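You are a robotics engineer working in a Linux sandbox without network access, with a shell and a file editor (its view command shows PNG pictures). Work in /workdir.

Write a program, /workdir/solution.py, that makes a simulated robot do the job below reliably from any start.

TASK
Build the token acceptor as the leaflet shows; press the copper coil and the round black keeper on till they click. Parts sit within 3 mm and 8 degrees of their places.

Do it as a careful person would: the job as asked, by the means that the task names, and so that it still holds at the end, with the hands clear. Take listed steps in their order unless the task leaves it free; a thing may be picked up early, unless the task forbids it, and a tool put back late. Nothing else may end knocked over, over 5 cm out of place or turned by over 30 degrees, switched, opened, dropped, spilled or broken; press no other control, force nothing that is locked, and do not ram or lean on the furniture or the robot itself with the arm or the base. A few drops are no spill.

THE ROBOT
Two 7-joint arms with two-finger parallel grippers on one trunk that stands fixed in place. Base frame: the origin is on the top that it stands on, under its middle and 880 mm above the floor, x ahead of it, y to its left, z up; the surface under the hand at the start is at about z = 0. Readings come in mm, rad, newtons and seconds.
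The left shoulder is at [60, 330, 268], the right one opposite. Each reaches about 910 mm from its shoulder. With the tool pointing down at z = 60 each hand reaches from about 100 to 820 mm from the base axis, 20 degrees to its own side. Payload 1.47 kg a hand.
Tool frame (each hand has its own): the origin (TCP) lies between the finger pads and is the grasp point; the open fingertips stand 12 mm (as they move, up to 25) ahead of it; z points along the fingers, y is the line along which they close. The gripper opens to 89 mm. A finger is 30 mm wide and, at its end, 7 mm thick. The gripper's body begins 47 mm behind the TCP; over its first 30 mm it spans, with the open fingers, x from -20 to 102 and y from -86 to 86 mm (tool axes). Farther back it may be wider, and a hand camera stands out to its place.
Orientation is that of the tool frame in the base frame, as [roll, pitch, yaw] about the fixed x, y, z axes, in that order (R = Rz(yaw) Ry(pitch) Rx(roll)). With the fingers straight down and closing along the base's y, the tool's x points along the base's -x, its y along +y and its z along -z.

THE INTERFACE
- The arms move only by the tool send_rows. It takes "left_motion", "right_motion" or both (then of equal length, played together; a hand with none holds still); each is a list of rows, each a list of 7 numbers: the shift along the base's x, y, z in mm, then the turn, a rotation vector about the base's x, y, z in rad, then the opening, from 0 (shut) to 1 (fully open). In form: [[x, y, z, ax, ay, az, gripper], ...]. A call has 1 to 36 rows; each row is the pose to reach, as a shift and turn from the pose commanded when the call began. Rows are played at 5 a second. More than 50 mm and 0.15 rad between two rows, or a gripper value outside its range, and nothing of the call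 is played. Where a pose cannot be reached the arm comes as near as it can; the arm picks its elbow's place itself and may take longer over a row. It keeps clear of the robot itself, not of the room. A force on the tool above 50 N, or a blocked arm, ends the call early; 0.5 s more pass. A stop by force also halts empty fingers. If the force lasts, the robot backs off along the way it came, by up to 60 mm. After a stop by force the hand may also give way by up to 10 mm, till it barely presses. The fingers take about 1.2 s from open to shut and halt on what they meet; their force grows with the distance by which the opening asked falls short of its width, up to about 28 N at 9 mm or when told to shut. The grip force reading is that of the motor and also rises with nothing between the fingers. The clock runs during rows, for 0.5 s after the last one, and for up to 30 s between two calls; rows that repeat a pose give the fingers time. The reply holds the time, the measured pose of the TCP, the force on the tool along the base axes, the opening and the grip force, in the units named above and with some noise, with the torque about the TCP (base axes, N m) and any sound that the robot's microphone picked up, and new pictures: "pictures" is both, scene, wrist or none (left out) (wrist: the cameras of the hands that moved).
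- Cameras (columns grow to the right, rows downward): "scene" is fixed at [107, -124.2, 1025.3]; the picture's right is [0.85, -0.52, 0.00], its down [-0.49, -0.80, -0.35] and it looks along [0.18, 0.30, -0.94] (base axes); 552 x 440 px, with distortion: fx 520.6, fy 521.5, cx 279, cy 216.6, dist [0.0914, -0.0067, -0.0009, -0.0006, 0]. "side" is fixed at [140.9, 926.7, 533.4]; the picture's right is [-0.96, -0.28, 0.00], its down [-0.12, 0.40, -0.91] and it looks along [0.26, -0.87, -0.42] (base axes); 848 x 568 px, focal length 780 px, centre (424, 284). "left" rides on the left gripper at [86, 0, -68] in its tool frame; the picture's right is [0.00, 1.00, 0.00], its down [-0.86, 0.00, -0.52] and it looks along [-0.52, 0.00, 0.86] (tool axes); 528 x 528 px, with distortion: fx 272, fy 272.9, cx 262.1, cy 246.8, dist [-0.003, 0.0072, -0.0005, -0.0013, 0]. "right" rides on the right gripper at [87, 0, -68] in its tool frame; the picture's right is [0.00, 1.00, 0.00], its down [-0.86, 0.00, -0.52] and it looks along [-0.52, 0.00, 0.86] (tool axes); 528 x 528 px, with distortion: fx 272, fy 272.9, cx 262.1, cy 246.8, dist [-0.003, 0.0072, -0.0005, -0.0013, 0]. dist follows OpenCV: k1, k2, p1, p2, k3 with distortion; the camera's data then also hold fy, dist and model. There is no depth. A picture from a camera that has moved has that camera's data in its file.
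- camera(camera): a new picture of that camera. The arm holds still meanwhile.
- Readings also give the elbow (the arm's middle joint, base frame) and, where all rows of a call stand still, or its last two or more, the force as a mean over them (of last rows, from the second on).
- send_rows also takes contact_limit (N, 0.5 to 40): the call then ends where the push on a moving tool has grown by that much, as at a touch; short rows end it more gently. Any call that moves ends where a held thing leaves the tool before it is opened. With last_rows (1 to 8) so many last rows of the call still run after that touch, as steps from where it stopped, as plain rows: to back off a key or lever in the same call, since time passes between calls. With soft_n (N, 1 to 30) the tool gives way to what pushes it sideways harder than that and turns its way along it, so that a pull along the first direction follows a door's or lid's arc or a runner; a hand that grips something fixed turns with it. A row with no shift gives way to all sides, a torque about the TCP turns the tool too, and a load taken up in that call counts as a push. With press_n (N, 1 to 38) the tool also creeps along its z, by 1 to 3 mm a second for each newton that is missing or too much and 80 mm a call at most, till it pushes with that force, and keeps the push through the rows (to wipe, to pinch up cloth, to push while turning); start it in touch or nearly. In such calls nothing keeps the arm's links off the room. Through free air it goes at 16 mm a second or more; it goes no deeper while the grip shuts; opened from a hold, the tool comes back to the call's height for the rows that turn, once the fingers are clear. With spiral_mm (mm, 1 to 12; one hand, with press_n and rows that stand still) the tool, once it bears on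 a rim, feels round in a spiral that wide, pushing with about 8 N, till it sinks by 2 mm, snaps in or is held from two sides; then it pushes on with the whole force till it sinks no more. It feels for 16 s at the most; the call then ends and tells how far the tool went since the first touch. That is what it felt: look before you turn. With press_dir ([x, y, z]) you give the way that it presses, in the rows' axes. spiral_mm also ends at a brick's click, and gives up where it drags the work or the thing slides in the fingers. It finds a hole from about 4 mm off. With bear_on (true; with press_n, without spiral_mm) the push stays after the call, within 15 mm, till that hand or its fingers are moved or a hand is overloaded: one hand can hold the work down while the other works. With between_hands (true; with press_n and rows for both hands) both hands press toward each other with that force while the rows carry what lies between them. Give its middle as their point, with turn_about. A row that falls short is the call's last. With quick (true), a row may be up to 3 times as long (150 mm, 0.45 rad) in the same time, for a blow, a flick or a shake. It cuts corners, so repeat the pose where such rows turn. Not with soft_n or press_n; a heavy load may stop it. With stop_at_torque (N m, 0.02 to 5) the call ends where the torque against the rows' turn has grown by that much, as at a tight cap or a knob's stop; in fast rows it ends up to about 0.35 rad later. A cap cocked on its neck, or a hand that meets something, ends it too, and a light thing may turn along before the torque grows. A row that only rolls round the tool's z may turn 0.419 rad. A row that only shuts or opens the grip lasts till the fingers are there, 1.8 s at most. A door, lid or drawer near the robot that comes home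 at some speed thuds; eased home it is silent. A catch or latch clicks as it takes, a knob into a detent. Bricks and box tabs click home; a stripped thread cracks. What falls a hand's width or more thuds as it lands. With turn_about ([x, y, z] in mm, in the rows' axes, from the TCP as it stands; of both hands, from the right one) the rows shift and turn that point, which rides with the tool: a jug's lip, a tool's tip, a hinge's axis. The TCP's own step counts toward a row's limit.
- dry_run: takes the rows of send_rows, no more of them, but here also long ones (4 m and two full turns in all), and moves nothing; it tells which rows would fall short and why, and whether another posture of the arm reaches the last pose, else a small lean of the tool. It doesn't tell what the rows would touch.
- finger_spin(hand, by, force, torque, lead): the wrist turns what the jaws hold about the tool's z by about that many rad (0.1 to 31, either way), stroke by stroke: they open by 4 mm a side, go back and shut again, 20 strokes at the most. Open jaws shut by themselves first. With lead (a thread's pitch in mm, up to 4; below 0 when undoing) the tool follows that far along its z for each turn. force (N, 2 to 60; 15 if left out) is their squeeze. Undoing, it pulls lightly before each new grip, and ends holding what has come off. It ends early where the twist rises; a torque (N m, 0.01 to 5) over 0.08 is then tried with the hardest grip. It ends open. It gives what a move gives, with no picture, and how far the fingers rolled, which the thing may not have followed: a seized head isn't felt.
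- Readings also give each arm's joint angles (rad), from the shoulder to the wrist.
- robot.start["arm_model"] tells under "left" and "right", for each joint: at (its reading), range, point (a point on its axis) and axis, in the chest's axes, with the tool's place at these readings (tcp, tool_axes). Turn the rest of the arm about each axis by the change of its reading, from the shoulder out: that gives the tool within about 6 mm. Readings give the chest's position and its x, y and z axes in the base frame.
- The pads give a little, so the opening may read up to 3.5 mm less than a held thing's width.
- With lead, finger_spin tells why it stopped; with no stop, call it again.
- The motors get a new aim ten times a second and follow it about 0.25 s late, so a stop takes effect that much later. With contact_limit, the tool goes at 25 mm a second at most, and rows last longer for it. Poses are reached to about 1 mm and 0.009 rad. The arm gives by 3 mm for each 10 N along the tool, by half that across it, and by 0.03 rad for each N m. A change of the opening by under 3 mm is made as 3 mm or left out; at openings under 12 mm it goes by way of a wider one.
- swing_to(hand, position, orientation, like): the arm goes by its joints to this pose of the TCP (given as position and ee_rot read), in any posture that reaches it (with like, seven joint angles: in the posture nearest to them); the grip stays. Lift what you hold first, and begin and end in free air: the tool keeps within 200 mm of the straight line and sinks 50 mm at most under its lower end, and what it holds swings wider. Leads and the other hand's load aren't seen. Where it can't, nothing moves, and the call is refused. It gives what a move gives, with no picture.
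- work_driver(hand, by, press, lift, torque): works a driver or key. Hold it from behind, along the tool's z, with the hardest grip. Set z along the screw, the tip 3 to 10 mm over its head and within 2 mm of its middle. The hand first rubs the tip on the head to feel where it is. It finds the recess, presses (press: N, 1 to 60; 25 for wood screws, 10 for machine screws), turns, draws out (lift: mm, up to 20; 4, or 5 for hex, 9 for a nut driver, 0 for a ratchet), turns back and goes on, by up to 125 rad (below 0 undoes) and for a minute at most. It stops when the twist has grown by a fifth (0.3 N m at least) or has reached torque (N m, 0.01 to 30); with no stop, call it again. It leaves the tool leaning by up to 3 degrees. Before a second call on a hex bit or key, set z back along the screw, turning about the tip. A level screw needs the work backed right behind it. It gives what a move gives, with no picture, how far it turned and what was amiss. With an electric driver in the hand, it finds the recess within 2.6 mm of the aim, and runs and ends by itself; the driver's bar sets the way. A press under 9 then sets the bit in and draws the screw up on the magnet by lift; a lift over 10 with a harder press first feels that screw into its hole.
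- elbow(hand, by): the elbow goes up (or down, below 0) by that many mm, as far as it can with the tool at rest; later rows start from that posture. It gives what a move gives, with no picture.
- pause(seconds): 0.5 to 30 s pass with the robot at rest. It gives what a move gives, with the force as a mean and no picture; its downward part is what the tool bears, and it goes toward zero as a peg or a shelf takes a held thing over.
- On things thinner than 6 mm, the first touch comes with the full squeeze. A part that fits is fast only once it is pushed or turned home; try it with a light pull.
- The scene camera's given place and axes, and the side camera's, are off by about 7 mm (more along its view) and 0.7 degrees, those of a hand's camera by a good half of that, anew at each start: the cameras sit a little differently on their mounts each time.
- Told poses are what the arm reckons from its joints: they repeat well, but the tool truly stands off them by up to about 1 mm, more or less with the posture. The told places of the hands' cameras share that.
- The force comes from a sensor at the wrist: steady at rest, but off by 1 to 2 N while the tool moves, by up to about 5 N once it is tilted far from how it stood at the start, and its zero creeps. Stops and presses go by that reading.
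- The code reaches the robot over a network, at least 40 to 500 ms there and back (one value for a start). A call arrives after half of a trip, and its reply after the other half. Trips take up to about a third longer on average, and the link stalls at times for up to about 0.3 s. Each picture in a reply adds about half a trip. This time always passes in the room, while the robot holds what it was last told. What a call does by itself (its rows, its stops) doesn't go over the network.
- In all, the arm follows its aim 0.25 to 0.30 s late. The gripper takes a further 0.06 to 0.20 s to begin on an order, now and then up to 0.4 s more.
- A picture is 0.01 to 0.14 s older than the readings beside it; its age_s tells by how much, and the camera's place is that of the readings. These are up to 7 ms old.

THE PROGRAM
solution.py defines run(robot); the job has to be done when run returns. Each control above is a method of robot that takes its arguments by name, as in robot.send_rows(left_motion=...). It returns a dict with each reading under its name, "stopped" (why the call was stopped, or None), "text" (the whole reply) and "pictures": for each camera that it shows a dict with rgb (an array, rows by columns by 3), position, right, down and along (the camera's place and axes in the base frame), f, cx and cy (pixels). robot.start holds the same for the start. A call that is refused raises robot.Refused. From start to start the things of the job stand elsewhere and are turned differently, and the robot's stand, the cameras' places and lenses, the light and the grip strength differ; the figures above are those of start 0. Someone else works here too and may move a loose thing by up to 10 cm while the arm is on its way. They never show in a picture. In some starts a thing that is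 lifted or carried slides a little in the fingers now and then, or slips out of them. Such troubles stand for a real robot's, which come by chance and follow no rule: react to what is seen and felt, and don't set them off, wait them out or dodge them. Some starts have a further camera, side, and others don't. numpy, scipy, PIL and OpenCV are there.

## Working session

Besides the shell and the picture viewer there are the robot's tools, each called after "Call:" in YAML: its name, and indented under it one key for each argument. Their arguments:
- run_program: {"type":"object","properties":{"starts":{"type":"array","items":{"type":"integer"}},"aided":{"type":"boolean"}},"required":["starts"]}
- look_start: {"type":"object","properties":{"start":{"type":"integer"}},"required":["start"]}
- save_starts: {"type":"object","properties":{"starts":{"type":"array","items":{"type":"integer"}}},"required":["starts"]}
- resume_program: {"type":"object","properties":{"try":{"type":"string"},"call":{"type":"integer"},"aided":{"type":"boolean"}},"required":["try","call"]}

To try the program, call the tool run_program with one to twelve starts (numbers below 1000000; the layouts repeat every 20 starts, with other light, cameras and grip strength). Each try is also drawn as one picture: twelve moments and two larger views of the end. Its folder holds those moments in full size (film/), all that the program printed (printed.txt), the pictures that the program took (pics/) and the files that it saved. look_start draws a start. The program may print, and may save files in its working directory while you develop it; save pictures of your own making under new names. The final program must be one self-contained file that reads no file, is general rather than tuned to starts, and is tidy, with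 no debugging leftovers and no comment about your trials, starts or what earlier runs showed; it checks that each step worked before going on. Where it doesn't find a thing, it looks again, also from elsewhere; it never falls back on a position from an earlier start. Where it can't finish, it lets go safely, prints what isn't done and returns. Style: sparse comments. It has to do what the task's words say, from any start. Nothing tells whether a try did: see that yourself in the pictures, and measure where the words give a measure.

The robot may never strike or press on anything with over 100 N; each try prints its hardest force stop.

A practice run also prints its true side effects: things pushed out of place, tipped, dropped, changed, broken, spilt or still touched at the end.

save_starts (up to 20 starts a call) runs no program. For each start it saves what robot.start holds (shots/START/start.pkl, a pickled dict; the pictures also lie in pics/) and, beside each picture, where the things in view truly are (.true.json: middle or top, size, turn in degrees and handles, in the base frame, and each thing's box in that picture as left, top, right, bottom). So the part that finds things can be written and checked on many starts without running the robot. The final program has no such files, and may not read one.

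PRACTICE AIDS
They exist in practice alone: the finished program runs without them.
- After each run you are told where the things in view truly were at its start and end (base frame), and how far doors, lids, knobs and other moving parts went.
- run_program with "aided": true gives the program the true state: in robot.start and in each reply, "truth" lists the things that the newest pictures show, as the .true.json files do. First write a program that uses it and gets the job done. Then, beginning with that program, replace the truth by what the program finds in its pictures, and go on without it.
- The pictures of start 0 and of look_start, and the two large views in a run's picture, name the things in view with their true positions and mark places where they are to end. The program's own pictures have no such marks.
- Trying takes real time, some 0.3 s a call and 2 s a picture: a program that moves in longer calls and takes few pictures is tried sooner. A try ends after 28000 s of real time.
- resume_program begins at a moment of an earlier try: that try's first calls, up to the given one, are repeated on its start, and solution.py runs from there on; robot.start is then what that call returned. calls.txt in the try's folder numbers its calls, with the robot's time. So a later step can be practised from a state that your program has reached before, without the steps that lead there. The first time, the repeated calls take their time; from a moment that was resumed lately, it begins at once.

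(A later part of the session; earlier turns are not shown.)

```bash
cd /workdir && wc -l src/*.py && cat src/g_job.py
```

```text
  195 src/a_geom.py
  111 src/b_models.py
  302 src/c_view.py
  229 src/d_find.py
  187 src/e_hand.py
  219 src/f_plan.py
  333 src/g_job.py
   52 src/z_dev.py
 1628 total
from f_plan import *
from z_dev import note, keep, checkpoint, TWEAK  # DEV


# ---------------------------------------------------------------- the job

CARRY = 135.0
HOPS = [(0, 0), (0, 0), (0.8, 0), (-0.8, 0), (0, 0.7), (0, -0.7), (0.7, 0.6), (-0.7, -0.6), (0.7, -0.6), (-0.7, 0.6),
        (1.6, 0), (-1.6, 0)]


class Job:
    def __init__(self, robot):
        self.robot = robot
        self.hands = [Hand(robot, "left"), Hand(robot, "right")]
        self.bench = None
        self.loose, self.seated, self.clicked = {}, [], set()

    def use(self, hand):
        for other in self.hands:
            if other is not hand and not other.parked:
                other.park()
        return hand

    def nearer_first(self, point):
        return self.hands if point[1] > 0 else self.hands[::-1]

    def relief(self, but):
        bench = self.bench
        return Relief([(BOARD, bench.board), (BACKDROP, bench.board), (CHASSIS, bench.chassis), (FEET, np.eye(4))]
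                      + [(part.shape, bench.seat(part)) for part in self.seated if part is not but]
                      + [(part.shape, T) for part, T in self.loose.items() if part is not but])

    # ---- looking

    def look(self, hand, goal=None, margin=0):
        if goal is not None:
            self.use(hand).travel(goal)
        picture = self.robot.camera(camera=hand.side)["pictures"][hand.side]
        hand.now = camera_pose(picture) @ inv(hand.camera)
        keep(self, hand, picture)  # DEV
        return View(picture, hand.mount, [(gripper(round(max(hand.gap - margin, 0))), hand.now)])

    def furnished(self, view, but=None):
        """The view, told of what stands in it; the gate plate is clear and dims what is under it."""
        shown = [part for part in self.seated if part in (ON_TOP if PLATE in self.seated else INSIDE) and part is not but]
        view.blockers = view.blockers[:1] + [(CHASSIS, self.bench.chassis)] + [(part.shape, self.bench.seat(part)) for part in shown]
        return view

    def scan(self, hand, goal=None):
        return self.furnished(self.look(hand, goal)).segment(self.bench)

    def follow_chassis(self, view):
        score, frame = sighted(view, self.bench.chassis)
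        note("frame", score, offset(frame, self.bench.chassis))  # DEV
        if score < 0.3:
            return self.bench.chassis
        self.bench.chassis = slid(self.bench.chassis, offset(frame, self.bench.chassis)[[0, 1, 5]])
        return frame

    def stations(self, hand, shift=(0, 0), twist=0):
        return [tool(carry(self.bench.board, [x + shift[0], (140 + shift[1]) * hand.sign, z]), twist * hand.sign)
                for x, z in ((120, 165), (-27, 200))]

    def survey(self):
        """Find the chassis, how each camera sits on its hand, and the parts."""
        self.bench, views = Bench(find_board([View(self.robot.start["pictures"]["scene"])])), []
        for hand in self.hands:
            hand.move(pose(hand.aim[:3, :3], [min(hand.aim[0, 3], 285), hand.aim[1, 3], 205]))
            hand.park()
        for hand in self.hands:
            for twists in ((80, 0, -80), (55, -25, -100), (100, 25, -55)):
                goals = [hand.over(self.bench.chassis[:3, 3] + 143 * Z, twist * hand.sign) for twist in twists]
                seen = [self.look(hand, goal) for goal in self.stations(hand) + goals]
                mount, frame = calibrate(seen[1:], find_board(seen))
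                for view in seen:
                    view.T = view.told @ mount
                note("calib", hand.side, frame[:3, 3], edge_support(seen[2:], CHASSIS, frame))  # DEV
                if edge_support(seen[2:], CHASSIS, frame) > 0.45:
                    break
            else:
                raise Trouble("the chassis was not found")
            hand.mount, self.bench = mount, Bench(frame)
            views += [self.furnished(view).segment(self.bench) for view in seen]
        self.loose = identify(PARTS, views, self.bench)
        note("survey", [part.name for part in PARTS if part not in self.loose])  # DEV

    def search(self, part):
        """Look over the table again, from other places each time, till the part shows."""
        last = self.loose.pop(part, self.bench.chassis)[:3, 3]
        for shift, twist in (((0, 0), 0), ((-20, 70), 50), ((0, -60), -50)):
            views = []
            for hand in self.nearer_first(last):
                goals = self.stations(hand, shift, twist) + [hand.over(self.bench.chassis[:3, 3] + 160 * Z, twist + 30)]
                views += [self.scan(hand, goal) for goal in goals]
                self.loose.update(identify([other for other in PARTS if other not in self.seated], views, self.bench))
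                note("search", part.name, hand.side, part in self.loose and self.loose[part][:3, 3])  # DEV
                if part in self.loose:
                    return
        raise Trouble(f"the {part.name} was not found")

    def inspect(self, part):
        """Measure how the part lies, from close by; False if it is not where it was."""
        point = part.centre(self.loose[part])
        hand, views = self.nearer_first(point)[0], []
        for twists in ((45, -45), (-100,), (0,), (100,)):
            for twist in twists:
                goals = [backed(hand.over(point, twist, tilt), 125 if part is PLATE else 108) for tilt in (0, -12, -24, -32)]
                views.insert(0, self.scan(hand, next((T for T in goals if hand.fold(T) > 145), goals[-1])))
                spots = [spot for spot in patches(part, views[:2], self.bench) if np.linalg.norm((spot - point)[:2]) < 25]
            if not spots:
                note("inspect", part.name, "gone")  # DEV
                return False
            score, T = locate(part, views[:2], min(spots, key=lambda spot: np.linalg.norm(spot - point)), self.bench)
            note("inspect", part.name, score, T if T is None else (T[:3, 3], T[2, :3]))  # DEV
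            if score > SURE - 0.03 * (len(views) - 2):
                self.loose[part] = T
                return True
        return False

    def in_place(self, part, T, slack):
        distance, degrees = apart(part.nearest(T, self.bench.seat(part)), self.bench.seat(part))
        return distance < slack and degrees < 5.5

    def is_seated(self, hand, part):
        """Whether the part is in its place, seen from where the hand is and, in doubt, from two more sides."""
        views = []
        for twist in (None, 60, -60):
            goal = None if twist is None else backed(hand.over(part.centre(self.bench.seat(part)), twist), 90)
            views.append(self.furnished(self.look(hand, goal), part))
            self.follow_chassis(views[-1])
            self.furnished(views[-1], part).segment(self.bench)
            T = refine(part, views, self.bench.seat(part), (2, 2, 0.05 if twist is None else 3, 0.05, 0.05, 0.1), reach=4)
            note("seated", part.name, likeness(part, views, T), offset(T, self.bench.seat(part)))  # DEV
            if likeness(part, views, T) > 0.55 and self.in_place(part, T, 1.5 if twist is None else 2.2):
                return True
        return False

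    # ---- taking a part

    def choose(self, part, failures, detours):
        T = self.loose[part]
        near, far = self.nearer_first(T[:3, 3])
        planner = Planner(part, T, self.bench, self.relief(part), {near: 0, far: 4})
        plans = planner.direct()
        if len(plans) <= failures or plans[failures].cost > 14:
            plans = sorted(plans + planner.aside(), key=lambda plan: plan.cost + (0 if plan.final else 8 + 6 * detours))
        for plan in (plans[failures:] + plans[:failures])[:12]:
            hand = self.use(plan.hand)
            if hand.can_reach(raised(backed(plan.pick, 50)), plan.pick, raised(plan.pick), raised(plan.release), plan.release):
                note("plan", part.name, plan.final, plan.cost, hand.side, plan.width, plan.gap, hand.twist(plan.pick), angle(plan.pick[:3, 2], -Z), hand.twist(plan.release), angle(plan.release[:3, 2], -Z), part.centre(plan.held))  # DEV
                return plan
            note("unreachable", plan.cost, plan.hand.side)  # DEV
        raise Trouble(f"no way was found to take the {part.name}")

    def take(self, part, plan):
        """Grip the part and return its pose in the tool."""
        hand = plan.hand
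        hand.opening = plan.gap / WIDEST
        hand.travel(backed(plan.pick, 50))
        if abs(hand.gap - plan.gap) > 2:
            hand.set_gap(plan.gap)
        view = self.scan(hand)
        T = refine(part, [view], self.loose[part], (1.5, 1.5, 0.1, 0.005, 0.005, 0.02), reach=4)
        note("pregrasp", likeness(part, [view], T), offset(T, self.loose[part]))  # DEV
        if likeness(part, [view], T) < 0.4:
            raise Trouble(f"the {part.name} is not where it was")
        self.loose[part] = T
        plan.pick = T @ inv(plan.held)
        if hand.feel(backed(plan.pick, 28), plan.pick, force=6, stride=4.5) and apart(hand.now, plan.pick)[0] > 2.5:
            raise Trouble(f"a finger met something at the {part.name}")
        held = inv(hand.now) @ T
        held[1, 3] = plan.held[1, 3]
        note("at pick", offset(hand.now, plan.pick), hand.reply["stopped"])  # DEV
        hand.set_gap(0)
        note("grip", hand.gap, plan.width)  # DEV
        if not -3.8 < hand.gap - plan.width < 1.5:
            hand.set_gap(plan.gap)
            raise Trouble(f"the {part.name} is not in the fingers as meant")
        hand.heard = ""
        hand.held = part.name, held  # DEV
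        return held

    def bring(self, part, plan, *goals):
        hand = plan.hand
        hand.move(*goals)
        if hand.gap < plan.width - 3.8:
            raise Trouble(f"the {part.name} has slipped out")

    # ---- putting it down

    def put_down(self, part, plan, release, held):
        hand = plan.hand
        self.bring(part, plan, raised(hand.aim, CARRY), raised(release, CARRY), shifted(release, 14 * Z))
        hand.feel(release, force=5, stride=2.5)
        note("put down", offset(hand.now, release), hand.reply["stopped"])  # DEV
        self.loose[part] = laid_flat(part, hand.now @ held, self.bench)
        hand.set_gap(plan.gap if release is plan.pick else plan.width + 14)
        hand.move(raised(hand.aim, CARRY))

    def line_up(self, part, plan, goal, held, *way):
        """Hold the part over its place; return the chassis' frame and the part's pose in the tool."""
        hand, frame, seen = plan.hand, self.bench.chassis, held
        for height in (part.entry + 12, part.entry + 8, part.entry + 8):
            self.bring(part, plan, *way, frame @ shifted(goal, height * Z) @ inv(seen))
            view, before, way = self.furnished(self.look(hand, margin=2)), seen, ()
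            seen = pose_in_hand(part, view, hand.now, held)
            view.blockers += [(part.shape, hand.now @ seen)] * (part is not PLATE)
            frame = self.follow_chassis(view)
            if apart(seen, before)[0] < 2 and apart(seen, before)[1] < 2.5:
                break
            release = frame @ goal @ inv(seen)
            if (angle(release[:3, 2], -Z) > 32
                    or self.relief(part).crowding(release[:3, :3], release[None, :3, 3] + Z, plan.width)[0] >= NEVER):
                raise Trouble(f"the {part.name} has slid too far in the fingers")
            held = seen
        return frame, seen

    def put_in(self, part, plan, held):
        hand = plan.hand
        goal = part.nearest(part.place, inv(self.bench.chassis) @ plan.release @ plan.held)
        way = shifted(hand.aim, 12 * Z), raised(hand.aim, CARRY), raised(plan.release, CARRY)
        engaged = max(part.entry - 3.5, 2.8)

        def to_go():
            return (inv(frame) @ hand.now @ held)[2, 3] - goal[2, 3]

        for attempt, (forward, sideways) in enumerate(HOPS + [(1.6 * x, 2 * y) for x, y in HOPS]):
            if attempt % 6 == 0:
                frame, held = self.line_up(part, plan, goal, held, *way)
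                frame = nudged(frame, TWEAK.get(part.name, np.zeros(6)))  # DEV
                way = ()
            home = frame @ goal @ inv(held)
            home = shifted(home, (home[:3, :2] @ [forward, sideways]) * [1, 1, 0])
            over = shifted(home, (part.entry + 1.5) * Z)
            if attempt % 6 == 0:
                hand.settle(over)
                hand.feel(shifted(hand.aim, -(to_go() + 1.5) * Z), force=4, stride=1.2)
            else:
                hand.feel(shifted(hand.aim, 2 * Z), over, shifted(home, -1.5 * Z), force=4, stride=1.2)
            note("down", attempt, offset(inv(frame) @ hand.now @ held, goal), bool(hand.reply["stopped"]))  # DEV
            if hand.gap < plan.width - 3.8:
                raise Trouble(f"the {part.name} has slipped out")
            if to_go() < engaged:
                break
        else:
            raise Trouble(f"the {part.name} does not go into its place")
        pivot, home = frame @ (KEEPER.place if part in (PLATE, LEVER) else part.place), hand.aim
        for degrees in (0, 0.7, -0.7, 1.5, -1.5, 2.5, -2.5):
            if to_go() < 2.5 or part in PRESSED:
                break
            turned = pivot @ pose(turn(Z, degrees)) @ inv(pivot) @ home
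            hand.feel(shifted(hand.aim, 1.5 * Z), shifted(turned, 1.5 * Z), shifted(turned, -(to_go() + 1.5) * Z), force=6, stride=1.2)
            note("wiggle", degrees, offset(inv(frame) @ hand.now @ held, goal), bool(hand.reply["stopped"]))  # DEV
        self.loose[part] = frame @ goal
        hand.set_gap(plan.width + RELEASE)
        hand.move(shifted(hand.aim, 45 * Z))

    def press(self, hand, part):
        """Push the part home with shut fingertips, harder each time, till it clicks."""
        top = carry(self.bench.seat(part), part.shape.corners[:, 2].max() * Z)
        goal = tool(top + fingertip(0) * Z, heading_of(hand.aim))
        for forces in ((16, 27, 38), (38,), (38,)):
            if "snap" in hand.heard or "click" in hand.heard:
                return self.clicked.add(part)
            hand.opening = 0.0
            hand.move(shifted(goal, 30 * Z), *[shifted(goal, 12 * Z)] * 3)
            hand.feel(shifted(goal, -3 * Z), force=4, stride=2)
            note("touch", offset(hand.now, goal))  # DEV
            for force in forces:
                hand.push([hand.aim] * 6, force)
                note("press", force, offset(hand.now, goal), hand.reply[hand.side + "_ft_force"], hand.heard)  # DEV
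                if "snap" in hand.heard or "click" in hand.heard:
                    break
            else:
                hand.feel(shifted(hand.aim, -2 * Z), force=5, stride=0.5)
            hand.ease(30)
        raise Trouble(f"the {part.name} does not click")

    def fit(self, part):
        failures = detours = 0
        for _ in range(10):
            plan = held = None
            try:
                if part not in self.loose or not self.inspect(part):
                    self.search(part)
                    continue
                hand = self.nearer_first(self.loose[part][:3, 3])[0]
                if not self.in_place(part, self.loose[part], 2):
                    plan = self.choose(part, failures, detours)
                    hand, held = plan.hand, self.take(part, plan)
                    if not plan.final:
                        self.put_down(part, plan, plan.release, held)
                        detours += 1
                        continue
                    failures += 1
                    self.put_in(part, plan, held)
                    if not self.is_seated(hand, part):
                        continue
                if part in PRESSED:
                    self.press(hand, part)
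                del self.loose[part]
                return self.seated.append(part)
            except Trouble as trouble:
                note("TROUBLE", trouble)  # DEV
                self.recover(part, plan, held)
        raise Trouble(f"the {part.name} could not be fitted")

    def recover(self, part, plan, held):
        """Put back what is still held, and lift the hands clear."""
        if held is not None and plan.hand.opening == 0 and plan.hand.gap > 4:
            self.put_down(part, plan, plan.pick, held)
        for hand in self.hands:
            if not hand.parked and hand.aim[2, 3] < CARRY - 5:
                hand.move(backed(hand.aim, 20), raised(backed(hand.aim, 20), CARRY))

    def work(self):
        if self.bench is None:
            self.survey()
        for part in PARTS:
            checkpoint(self)  # DEV
            if part not in self.seated:
                self.fit(part)
        for hand in self.hands:
            hand.park()


def run(robot):
    job = Job(robot)
    try:
        job.work()
    except Trouble as trouble:
        print("Not done:", trouble)
```

```bash
cd /workdir && cat src/e_hand.py src/z_dev.py tools/dev.py solution.py
```

```text
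from c_view import *


# ---------------------------------------------------------------- moving the hands

DOWN = np.diag([1.0, -1.0, -1.0])
WIDEST = 88.7
TRAVEL = 150.0


class Trouble(Exception):
    """A step did not go as meant."""


def tool(position, heading, tilt=0.0):
    """A tool pose with the hand camera toward heading, tilted so that the camera rises."""
    return pose(turn(Z, heading) @ turn(Y, -tilt) @ DOWN, position)


def heading_of(T):
    return np.degrees(np.arctan2(T[1, 1], T[0, 1])) + 90


def backed(T, distance):
    return shifted(T, -distance * T[:3, 2])


def raised(T, height=TRAVEL):
    return shifted(T, Z * max(0.0, height - T[2, 3]))


def wrapped(degrees):
    return (degrees + 180) % 360 - 180


class Hand:
    def __init__(self, robot, side):
        self.robot, self.side = robot, side
        self.sign = 1 if side == "left" else -1
        self.shoulder = np.add(robot.start["chest position"], robot.start["arm_model"][side]["point"][0])
        self.opening, self.mount, self.heard = 1.0, np.eye(4), ""
        self.read(robot.start)
        self.aim = self.now
        self.camera = inv(self.now) @ camera_pose(robot.start["pictures"][side])

    def read(self, reply):
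        self.reply, self.parked = reply, False
        self.now = pose(Rotation.from_euler("xyz", reply[self.side + "_ee_rot"]).as_matrix(),
                        reply[self.side + "_position"])
        self.gap = reply[self.side + "_finger_gap"]
        self.heard += "".join(line for line in reply["text"].splitlines() if line.startswith("heard"))

    def bearing(self, point):
        return np.degrees(np.arctan2(point[1] - self.shoulder[1], point[0] - self.shoulder[0]))

    def twist(self, T):
        """The wrist's turn from the camera pointing away from the arm's foot."""
        return wrapped(heading_of(T) - self.bearing(T[:3, 3]))

    def over(self, point, twist, tilt=0.0):
        return tool(point, self.bearing(point) + twist, tilt)

    def wrist(self, T):
        back = backed(T, 247)[:3, 3]
        inward = self.shoulder - back
        return back + 76 * unit(inward - (inward @ T[:3, 2]) * T[:3, 2])

    def fold(self, T):
        """Distance from shoulder to wrist; under about 135 mm the elbow has to swing aside."""
        return np.linalg.norm(self.wrist(T) - self.shoulder)

    def _leg(self, A, B, twist, stride, swing):
        """Poses from A to B with soft ends; the wrist turns the way that keeps it off its stop."""
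        R, start, end = A[:3, :3], A[:3, 3], B[:3, 3]
        spin = self.twist(B) + self.bearing(end) - twist - self.bearing(start)
        rest = Rotation.from_matrix((turn(Z, spin) @ R).T @ B[:3, :3]).as_rotvec()
        steps = max(np.linalg.norm(end - start) / stride, (abs(spin) + np.degrees(np.linalg.norm(rest))) / swing)
        count = int(np.ceil(steps)) + (2 if steps > 0.5 else 1)
        pace = np.minimum(1, np.minimum(np.arange(count) + 1, count - np.arange(count)) / 2)
        least = min(np.linalg.norm((p - self.shoulder)[:2]) for p in (start, end, self.shoulder + 235 * X))
        poses = []
        for share in np.cumsum(pace) / pace.sum():
            point = start + share * (end - start)
            outward = (point - self.shoulder) * [1, 1, 0]
            point = point + unit(outward) * max(0.0, least - np.linalg.norm(outward))
            poses.append(pose(turn(Z, share * spin) @ R @ Rotation.from_rotvec(share * rest).as_matrix(), point))
        return poses

    def route(self, goals, stride=36.0, swing=7.5):
        joint = self.sign * np.degrees(self.reply[self.side + "_joint angles"][6])
        A, twist, poses = self.aim, joint + wrapped(self.twist(self.aim) - joint), []
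        for B in goals:
            poses += self._leg(A, B, twist, stride, swing)
            A, twist = B, self.twist(B)
        return poses

    def _rows(self, poses):
        return {self.side + "_motion": [[*map(float, offset(T, self.aim)), self.opening] for T in poses]}

    def send(self, poses, **options):
        self.read(self.robot.send_rows(**self._rows(poses), **options))
        self.aim = poses[-1]
        distance, degrees = apart(self.now, self.aim)
        if self.reply["stopped"] or distance > 4 or degrees > 2.5:
            self.aim = self.now
            return False
        return True

    def move(self, *goals, stride=36.0):
        poses = self.route(goals, stride) + [goals[-1]]
        for first in range(0, len(poses), 22):
            if not self.send(poses[first:first + 22]):
                raise Trouble(f"the {self.side} arm did not get there ({self.reply['stopped'] or 'out of reach'})")
        self.aim = nudged(self.aim, 0.15 * offset(self.now, self.aim))

    def settle(self, goal):
        """Go to goal, making up for what the arm falls short of it."""
        self.move(nudged(goal, 0.5 * offset(self.aim, self.now)))
        for _ in range(2):
            miss = offset(goal, self.now)
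            if np.linalg.norm(miss[:2]) < 0.45 and np.linalg.norm(miss[3:]) < 0.009:
                break
            self.send([nudged(self.aim, 0.7 * miss)] * 2)

    def feel(self, *goals, force, stride):
        """Go on through goals; True where a touch ends that early."""
        poses = self.route(goals, stride) + [goals[-1]]
        return not all(self.send(poses[first:first + 36], contact_limit=force) for first in range(0, len(poses), 36))

    def push(self, poses, force, **options):
        """Bear down with a force through the poses, a little toward the arm's foot, since the arm gives outward."""
        inward = unit((self.shoulder - self.aim[:3, 3]) * [1, 1, 0])
        self.send(poses, press_n=force, press_dir=unit(0.18 * inward - Z).tolist(), **options)

    def ease(self, distance):
        """Come up from a push and take up the measured pose again."""
        self.send([shifted(self.aim, share * distance * Z) for share in (0.3, 0.7, 1, 1)])
        self.aim = self.now

    def way_to(self, goal):
        """Corners of a way over everything on the table."""
        if np.linalg.norm((goal - self.aim)[:2, 3]) < 12 and apart(goal, self.aim)[1] < 6:
            return [goal]
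        corners = [raised(self.aim)] if self.aim[2, 3] < TRAVEL - 8 else []
        return corners + ([raised(goal)] if goal[2, 3] < TRAVEL - 8 else []) + [goal]

    def travel(self, goal, stride=36.0):
        """Go to goal over everything on the table; the long leg goes by joints, with the elbow kept back."""
        corners = self.way_to(goal)
        top = 1 if len(corners) > 1 and self.aim[2, 3] < TRAVEL - 8 else 0
        if np.linalg.norm((goal - self.aim)[:2, 3]) < 60:
            return self.move(*corners, stride=stride)
        if top:
            self.move(corners[0], stride=stride)
        self.swing(corners[top])
        if corners[top + 1:]:
            self.move(goal, stride=stride)

    def swing(self, T):
        lean = np.clip((np.linalg.norm((self.wrist(T) - self.shoulder)[:2]) - 365) / 260, -1, 0.6)
        swivel = np.interp(T[0, 3], [260, 440], [0, -0.9])
        like = [-self.sign * np.radians(self.bearing(T[:3, 3])) - swivel * np.cos(lean), lean, swivel,
                min(2.35 - 0.9 * lean, 3.0), 0, 0.9, self.sign * np.radians(self.twist(T))]
        angles = Rotation.from_matrix(T[:3, :3]).as_euler("xyz")
        try:
            self.read(self.robot.swing_to(hand=self.side, position=T[:3, 3].tolist(), orientation=angles.tolist(),
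                                          like=[float(q) for q in like]))
        except self.robot.Refused:
            return self.move(T)
        self.aim = self.now if self.reply["stopped"] else T
        if self.reply["stopped"]:
            raise Trouble(f"the {self.side} arm did not get there ({self.reply['stopped']})")

    def can_reach(self, *goals):
        try:
            text = self.robot.dry_run(**self._rows(self.route(goals, 400, 80)))["text"]
        except self.robot.Refused:
            return False
        return "fall short" not in text

    def set_gap(self, gap):
        self.opening = float(np.clip(gap / WIDEST, 0, 1))
        self.read(self.robot.send_rows(**self._rows([self.aim] * 2)))

    def park(self):
        self.travel(self.over(np.r_[self.shoulder[:2] + [220, 150 * self.sign], 175], 0))
        self.parked = True
import pickle, time, os, json
import numpy as np
STATE = dict(calls=0, truth={}, n=0, t=0.0, shots=[])
def fmt(v):
    if isinstance(v, np.ndarray):
        if v.shape == (6,): return np.array2string(v[:3], precision=1, suppress_small=True) + np.array2string(np.degrees(v[3:]), precision=1, suppress_small=True)
        return np.array2string(v, precision=2, suppress_small=True)
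    if isinstance(v, (float, np.floating)): return '%.2f' % v
    if isinstance(v, (tuple, list)): return '(' + ' '.join(map(fmt, v)) + ')'
    return str(v).replace('\n', ' | ')
def note(*a):
    with open('log.txt', 'a') as f: f.write('%d %.0fs p%d ' % (STATE['calls'], STATE['t'], STATE['n']) + ' '.join(map(fmt, a)) + '\n')
def keep(job, hand, picture):
    STATE['n'] += 1
    os.makedirs('views', exist_ok=True)
    pickle.dump(dict(pic=picture, side=hand.side, tool=hand.now, gap=hand.gap, mount=hand.mount, board=job.bench.board, chassis=job.bench.chassis, held=getattr(hand,'held',None) if hand.opening==0 else None,
                     seated=[p.name for p in job.seated], loose={p.name: T for p, T in job.loose.items()}, truth=dict(STATE['truth'])),
                open('views/%03d.pkl' % STATE['n'], 'wb'))
def checkpoint(job):
    d = dict(board=job.bench.board, chassis=job.bench.chassis, loose={p.name: T for p, T in job.loose.items()}, seated=[p.name for p in job.seated],
             clicked=[p.name for p in job.clicked], calls=STATE['calls'],
             hands=[{k: v for k, v in vars(h).items() if k not in ('robot',)} for h in job.hands])
    pickle.dump(d, open('state%d.pkl' % STATE['calls'], 'wb'))
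    note('checkpoint')
class Spy:
    def __init__(self, robot):
        self.robot, self.start, self.Refused = robot, robot.start, robot.Refused
        self.take(robot.start)
    def take(self, r):
        STATE['t'] = r.get('t', STATE['t'])
        for t in r.get('truth', []): STATE['truth'][t['name']] = t
    def __getattr__(self, name):
        def call(**k):
            STATE['calls'] += 1
            try: r = getattr(self.robot, name)(**k)
            except self.Refused as e:
                note('REFUSED', name, str(e)[:200]); raise
            self.take(r)
            with open('texts.txt', 'a') as f: f.write('--- %d %s %s\n%s\n' % (STATE['calls'], name, {a: b for a, b in k.items() if 'motion' not in a}, r.get('text')))
            return r
        return call
def resumed(Job, PARTS, robot, path):
    d = pickle.load(open(path, 'rb')); by = {p.name: p for p in PARTS}
    import e_hand
    job = Job.__new__(Job); job.robot = robot; job.bench = e_hand.Bench(d['board']); job.bench.chassis = d['chassis']
    job.loose = {by[n]: T for n, T in d['loose'].items()}; job.seated = [by[n] for n in d['seated']]; job.clicked = {by[n] for n in d['clicked']}
    job.hands = []
    for h in d['hands']:
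        hand = e_hand.Hand.__new__(e_hand.Hand); vars(hand).update(h); hand.robot = robot; job.hands.append(hand)
    STATE['calls'] = d['calls']
    return job
TWEAK = {}
import sys, shutil, os, glob, time
# usage: dev.py [state file]; freezes src into a snapshot and points solution.py at it
snap='/workdir/snaps/%d'%time.time(); os.makedirs(snap)
for f in glob.glob('/workdir/src/*.py'): shutil.copy(f,snap)
state=os.path.abspath(sys.argv[1]) if len(sys.argv)>1 else None
open('/workdir/solution.py','w').write(f'''import os, sys
os.environ["OMP_NUM_THREADS"]=os.environ["OPENBLAS_NUM_THREADS"]="1"
sys.path.insert(0, "{snap}")
import g_job, z_dev
def run(robot):
    robot = z_dev.Spy(robot)
    if {state!r}:
        job = z_dev.resumed(g_job.Job, g_job.PARTS, robot, {state!r})
        g_job.Job = lambda robot: job
    g_job.run(robot)
''')
import os, sys
os.environ["OMP_NUM_THREADS"]=os.environ["OPENBLAS_NUM_THREADS"]="1"
sys.path.insert(0, "/workdir/snaps/1798869707")
import g_job, z_dev
def run(robot):
    robot = z_dev.Spy(robot)
    if None:
        job = z_dev.resumed(g_job.Job, g_job.PARTS, robot, None)
        g_job.Job = lambda robot: job
    g_job.run(robot)
```

```bash
cd /workdir && cat src/a_geom.py src/b_models.py
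```

```text
import functools
import itertools

import cv2
import numpy as np
from scipy import ndimage
from scipy.spatial.transform import Rotation

X, Y, Z = np.eye(3)


# ---------------------------------------------------------------- poses and solids

def turn(axis, degrees):
    return Rotation.from_rotvec(np.radians(degrees) * np.asarray(axis, float)).as_matrix()


def pose(R=None, p=(0, 0, 0)):
    T = np.eye(4)
    T[:3, :3] = np.eye(3) if R is None else R
    T[:3, 3] = p
    return T


def inv(T):
    return pose(T[:3, :3].T, -T[:3, :3].T @ T[:3, 3])


def carry(T, points):
    return np.asarray(points, float) @ T[:3, :3].T + T[:3, 3]


def shifted(T, shift):
    return pose(T[:3, :3], T[:3, 3] + shift)


def nudged(T, step):
    """T shifted by step[:3] and turned about its own origin by the rotation vector step[3:]."""
    return pose(Rotation.from_rotvec(step[3:]).as_matrix() @ T[:3, :3], T[:3, 3] + step[:3])


def offset(T, origin):
    return np.r_[T[:3, 3] - origin[:3, 3], Rotation.from_matrix(T[:3, :3] @ origin[:3, :3].T).as_rotvec()]


def apart(A, B):
    """Distance in mm and angle in degrees between two poses."""
    step = offset(A, B)
    return np.linalg.norm(step[:3]), np.degrees(np.linalg.norm(step[3:]))


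def unit(v):
    v = np.asarray(v, float)
    return v / np.maximum(np.linalg.norm(v, axis=-1, keepdims=True), 1e-12)


def angle(a, b):
    return np.degrees(np.arccos(np.clip(unit(a) @ unit(b), -1, 1)))


def aligning(a, b):
    """The least turn that takes direction a to direction b."""
    axis = np.cross(a, b)
    if np.linalg.norm(axis) < 1e-9:
        axis = np.cross(a, X if abs(a[0]) < 0.9 else Y)
    return turn(unit(axis), angle(a, b))


def box(x0, x1, y0, y1, z0, z1, colour=None):
    lo, hi = np.array([x0, y0, z0], float), np.array([x1, y1, z1], float)
    return False, (lo + hi) / 2, (hi - lo) / 2, colour


def rod(x, y, radius, z0, z1, colour=None):
    return True, np.array([x, y, (z0 + z1) / 2]), np.array([radius, radius, (z1 - z0) / 2]), colour


SIGNS = np.array(list(itertools.product((-1, 1), repeat=3)), float)


def circle(count):
    a = (np.arange(count) + 0.5) * 2 * np.pi / count
    return np.c_[np.cos(a), np.sin(a), np.zeros(count)]


class Shape:
    """A union of boxes and upright rods, with upright holes; the smooth ones among the solids show no edges."""

    def __init__(self, solids, holes=(), spacing=1.2, smooth=()):
        self.round = np.array([s[0] for s in solids])
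        self.centre = np.array([s[1] for s in solids])
        self.half = np.array([s[2] for s in solids])
        self.colour = [s[3] for s in solids]
        self.holes = list(holes)
        self.spacing, self.smooth = spacing, smooth
        self.hulls = [c + (np.r_[circle(20) - Z, circle(20) + Z] if r else SIGNS) * h for r, c, h, _ in solids]
        self.corners = np.vstack(self.hulls)
        self.radius = np.linalg.norm(self.corners, axis=1).max()
        edges = []
        for index, (is_round, c, h, _) in enumerate(solids):
            if is_round:
                edges += [self._rim(c + s * h[2] * Z, h[0], 1, s * Z, index) for s in (-1, 1)]
                continue
            for k, sa, sb in itertools.product(range(3), (-1, 1), (-1, 1)):
                along, a, b = np.eye(3)[[k, (k + 1) % 3, (k + 2) % 3]]
                edges.append(self._line(c + (sa * a + sb * b) * h, along, h[k], sa * a, sb * b, index))
        for x, y, radius, z, side in self.holes:
            edges.append(self._rim(np.array([x, y, z]), radius, -1, side * Z, -1))
        self.edges = [np.concatenate(column) for column in zip(*edges)]

    def _line(self, middle, along, half, face_a, face_b, owner):
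        count = max(1, int(round(2 * half / min(self.spacing * max(1, half / 16), 4))))
        reach = max(half - 0.9, 0)
        points = middle + np.outer(np.linspace(-reach, reach, count) if count > 1 else [0], along)
        return (points, *(np.tile(v, (count, 1)) for v in (along, face_a, face_b)), np.full(count, owner))

    def _rim(self, middle, radius, outward, face, owner):
        count = max(8, int(round(2 * np.pi * radius / self.spacing)))
        ring = circle(count)
        return middle + radius * ring, np.cross(Z, ring), outward * ring, np.tile(face, (count, 1)), np.full(count, owner)

    def painted(self, colour):
        return np.array([own in (("black", "copper") if colour == "coil" else (colour,)) for own in self.colour])

    def outline(self, eye):
        """Edge samples seen from eye: points, tangents, the two faces' normals and the solid they belong to."""
        edges = [self.edges]
        for index in np.flatnonzero(self.round):
            c, h = self.centre[index], self.half[index]
            toward = (eye - c) * [1, 1, 0]
            distance = np.linalg.norm(toward)
            if distance > 1.5 * h[0] and h[2] > 1.2:
                for side in (-1, 1):
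                    out = turn(Z, side * np.degrees(np.arccos(h[0] / distance))) @ toward / distance
                    lean = 0.5 * toward / distance
                    edges.append(self._line(c + h[0] * out, Z, h[2], out + lean, out - lean, index))
        edges = [np.concatenate(column) for column in zip(*edges)]
        return [column[~np.isin(edges[4], self.smooth)] for column in edges]

    def skin(self):
        """Points all over the solids, closer together on thin ones, and their normals."""
        points, normals = [], []
        for c, h in zip(self.centre, self.half):
            pitch = np.clip(0.55 * h.min(), 2, 7 if h.min() < 40 else 14)
            for k, side in itertools.product(range(3), (-1, 1)):
                lines = [[side * h[k]] if j == k else np.linspace(-h[j], h[j], int(2 * h[j] / pitch) + 2) for j in range(3)]
                face = c + np.stack(np.meshgrid(*lines), -1).reshape(-1, 3)
                points.append(face)
                normals.append(np.tile(side * np.eye(3)[k], (len(face), 1)))
        return np.vstack(points), np.vstack(normals)

    def spans(self, start, way, grow=0.0):
        """Where the rays start + t * way enter and leave each solid."""
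        o = np.atleast_2d(start)[:, None, :] - self.centre
        d = np.atleast_2d(way)[:, None, :]
        d = np.where(np.abs(d) < 1e-9, 1e-9, d)
        h = np.maximum(self.half + grow, 0.01)
        t0, t1 = (-h - o) / d, (h - o) / d
        near, far = np.minimum(t0, t1), np.maximum(t0, t1)
        enter, leave = near.max(2), far.min(2)
        if self.round.any():
            r = self.round
            a = (d[..., :2] ** 2).sum(2)
            b = (o[:, r, :2] * d[..., :2]).sum(2)
            square = b * b - a * ((o[:, r, :2] ** 2).sum(2) - h[r, 0] ** 2)
            root = np.sqrt(np.maximum(square, 0))
            enter[:, r] = np.maximum(near[:, r, 2], (-b - root) / a)
            leave[:, r] = np.where(square > 0, np.minimum(far[:, r, 2], (-b + root) / a), -np.inf)
        return enter, leave

    def hides(self, points, eye, grow=-0.06):
        enter, leave = self.spans(points, eye - points, grow)
        return ((enter < leave) & (leave > 0) & (enter < 1)).any(1)

    def first_hit(self, start, way):
        """The solid that each ray meets first (-1 for none) and how far along."""
        enter, leave = self.spans(start, way)
        enter = np.where((enter < leave) & (leave > 0), enter, np.inf)
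        depth = enter.min(1)
        return np.where(np.isfinite(depth), enter.argmin(1), -1), depth

    def distance(self, points):
        q = points[:, None, :] - self.centre
        d = np.abs(q) - self.half
        r = self.round
        d[:, r, 0] = np.hypot(q[:, r, 0], q[:, r, 1]) - self.half[r, 0]
        d[:, r, 1] = -1e3
        return (np.linalg.norm(np.maximum(d, 0), axis=2) + np.minimum(d.max(2), 0)).min(1)


def bore(x, y, radius, z0, z1):
    return [(x, y, radius, z0, -1), (x, y, radius, z1, 1)]


from a_geom import *


# ---------------------------------------------------------------- what things look like

class Part:
    """A loose part in its own frame; place is in the chassis' frame and grips are (closing axis, width), best first."""

    def __init__(self, name, colour, solids, holes, place, grips, alike=(), entry=10.0, is_round=False, smooth=()):
        self.name, self.colour, self.place, self.grips = name, colour, place, grips
        self.shape = Shape(solids, holes, smooth=smooth)
        self.alike = [pose(R) for R in (np.eye(3), *alike)]
        self.entry, self.is_round = entry, is_round
        self.patch = np.flatnonzero(self.shape.painted(colour))
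        volumes = self.shape.half[self.patch].prod(1)
        self.middle = volumes @ self.shape.centre[self.patch] / volumes.sum()
        self.area = (8 * volumes.sum()) ** (2 / 3)

    def centre(self, T):
        return carry(T, self.middle)

    def nearest(self, T, other):
        """Of the poses in which the part looks as it does in T, the one nearest to other."""
        poses = [T @ twin for twin in self.alike]
        if self.is_round:
            poses = [pose(aligning(other[:3, 2], P[:3, 2]) @ other[:3, :3], P[:3, 3]) for P in poses]
        return min(poses, key=lambda P: apart(P, other)[1])


def seat(x, y, z, yaw=0.0):
    return pose(turn(Z, yaw), (x, y, z))


HALF_TURNS = [turn(axis, 180) for axis in (X, Y, Z)]
RADIAL = [turn(Z, degrees) @ Y for degrees in range(0, 180, 20)]

MAGNET = Part("slug magnet", "black", [box(-10.75, 10.75, -7.75, 7.75, -7.75, 7.75, "black")], [], seat(28, 4, 49.5),
              [(Y, 16), (Z, 16), (X, 22)], entry=5.5,
              alike=HALF_TURNS + [turn(X, 90) @ R for R in (np.eye(3), *HALF_TURNS)])
ROCKER = Part("weighing rocker", "yellow",
              [rod(0, 0, 7.5, -7, 7, "yellow"), box(-22, -6, -4, 4, -7, 3, "yellow"),
               box(6, 18, -3, 3, -7, 3, "yellow"), box(13, 18, -13, -3, -7, 3, "yellow")],
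              bore(0, 0, 2.9, -7, 7), seat(12, 40, 48.5, -90),
              [(turn(Z, degrees) @ Y, 15) for degrees in (0, -4, -8, 8)] + [(Z, 14), (X, 40)], entry=12.5)
RAIL = Part("token rail", "yellow", [box(-31, 31, -6, 6, -6, 6, "yellow")],
            bore(-20, 0, 3, -6, 6) + bore(20, 0, 3, -6, 6), seat(-26, 22, 47.5, 78),
            [(Y, 12), (Z, 12), (X, 62)], alike=HALF_TURNS, entry=11.5)
COIL = Part("lockout coil", "coil",
            [rod(0, 0, 10.5, -6.4, 6.4, "copper"), rod(0, 0, 11, 6.4, 7.5, "black"), rod(0, 0, 11, -7.5, -6.4, "black")],
            bore(0, 0, 3.3, -7.5, 7.5), seat(27, -28, 49), [(axis, 22) for axis in RADIAL] + [(Z, 15)],
            alike=HALF_TURNS[:1], entry=11.5, is_round=True)
SWITCH = Part("credit switch", "blue",
              [box(-15, 15, -8, 8, -6, 6, "blue"), box(-13, -8, -10.7, -8, -2.7, 2.7, "red")]
              + [box(15, 23, y - 0.6, y + 0.6, -3, 3, "yellow") for y in (-5, 0, 5)],
              bore(-9, 0, 2.4, -6, 6) + bore(9, 0, 2.4, -6, 6), seat(-9, -30, 47.5, -90), [(Y, 16), (Z, 12), (X, 38)], entry=12)
PLATE = Part("gate plate", "teal", [box(-30, 6, -6, 6, 4, 19, "teal"), box(-67, 67, -46, 46, 0, 4)],
             [(x, y, 3.6, 4, 1) for x, y in ((-56, 36), (56, 36), (56, -36))], seat(0, 0, 59.5, -90), [(Y, 12)], entry=25.5)
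LEVER = Part("return lever", "red", [box(-45, 43, -7, 7, -5.5, 5.5, "red"), box(-26, -12, -30, -7, -5.5, 5.5, "red")],
             bore(-36, 0, 3.6, -5.5, 5.5) + bore(36, 0, 3.6, -5.5, 5.5), seat(0, -56, 69), [(Y, 14), (Z, 11), (Y, 37)], entry=21.5)
KEEPER = Part("lever keeper", "black", [rod(0, 0, 7.9, -7.2, 6.4, "black"), rod(0, 0, 5, -8, 8, "black")], [(0, 0, 3.3, -8, -1)],
              seat(36, -56, 82.5), [(axis, 16) for axis in RADIAL] + [(Z, 16)], entry=10.5, is_round=True, smooth=[1])
PARTS = [MAGNET, ROCKER, RAIL, COIL, SWITCH, PLATE, LEVER, KEEPER]
PRESSED, INSIDE, ON_TOP = [COIL, KEEPER], PARTS[:5], PARTS[6:]

DECK_TOP, PLATE_TOP = 41.5, 63.5
PINS = [(-30.16, 2.44, 2.4, 50.7), (-21.84, 41.56, 2.4, 50.7), (-9, -39, 1.9, 51.2), (-9, -21, 1.9, 51.2),
        (12, 40, 2.4, 52.7), (27, -28, 2.9, 51.7), (5.5, 56, 1.2, 45.7), (18.5, 56, 1.2, 45.7)]
CHASSIS = Shape(
    [box(-48, 48, -70, 70, 36.5, DECK_TOP), box(-52, 52, -75, 75, 12, 36), box(-48, 48, 70, 74.5, 36.5, 49.5),
     box(-55, 55, 75.3, 78.6, 17.5, 73.5), box(13.5, 16, -7.5, 15.5, DECK_TOP, 47), box(40, 42.5, -7.5, 15.5, DECK_TOP, 47),
     box(16, 40, -7.5, -5, DECK_TOP, 47), box(16, 40, 13, 15.5, DECK_TOP, 47)]
    + [rod(x, y, radius, DECK_TOP, top) for x, y, radius, top in PINS]
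    + [rod(x, y, 5, DECK_TOP, 59.5) for x, y in ((36, -56), (36, 56), (-36, -56), (-41, 60))]
    + [rod(36, -56, 3, 59.5, 84.5), rod(36, 56, 3, 59.5, 68), rod(-36, -56, 3, 59.5, 68)], spacing=2)
WALLS, FIRST_PIN = (2, 3), 8
DECK = Shape([box(-48, 48, -70, 70, DECK_TOP - 0.1, DECK_TOP)], spacing=4)
BOARD_TOP = 12.0
BOARD = Shape([box(-90, 220, -190, 190, 0, BOARD_TOP)], spacing=4)
BACKDROP = Shape([box(236 + 8 * k, 400, -600, 600, 0, 11.5 * (k + 1)) for k in range(16)]
                 + [box(240, 400, -600, -65, 0, 120), box(221, 400, -600, -185, 0, 48), box(120, 400, -650, -395, 0, 160),
                    box(-200, 400, 510, 650, 0, 90), box(-200, 400, -700, -600, 0, 160)], spacing=50)
FEET = Shape([rod(60, 330, 68, 0, 260), rod(60, -330, 68, 0, 260), rod(0, 0, 50, 0, 50), rod(0, 0, 24, 0, 400),
              box(-60, 83, -27, 27, 0, 118)], spacing=50)


class Bench:
    """The frames of the work board and of the chassis, which may slide on it."""

    def __init__(self, frame):
        self.board = self.chassis = frame

    def seat(self, part):
        return self.chassis @ part.place


def fingertip(gap):
    """How far the fingertips stand ahead of the TCP."""
    return np.sqrt(55 ** 2 - (gap / 2 - 8.9) ** 2) - 30


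@functools.lru_cache(200)
def gripper(gap, whole=False):
    """The fingers and the palm in the tool's frame; whole adds the camera and the wrist."""
    tip, inner = fingertip(gap), gap / 2
    solids = [box(-half, half, *sorted([side * (inner + near), side * (inner + far)]), tip - back, tip - front)
              for side in (-1, 1) for half, near, far, back, front in
              ((15, 0, 7, 41, 0), (5, 7, 12, 12, 5), (8.5, 7, 13.5, 45, 10), (15, 3, 26, 60, 38), (15, 0, 48, 88, 58))]
    solids.append(box(-31, 31, -53, 53, -150, -46))
    if whole:
        solids += [box(68, 104, -23, 23, -95, -47), box(-58, -30, -25, 25, -140, -82), rod(0, 0, 50, -290, -150)]
    return Shape(solids, spacing=9)
```

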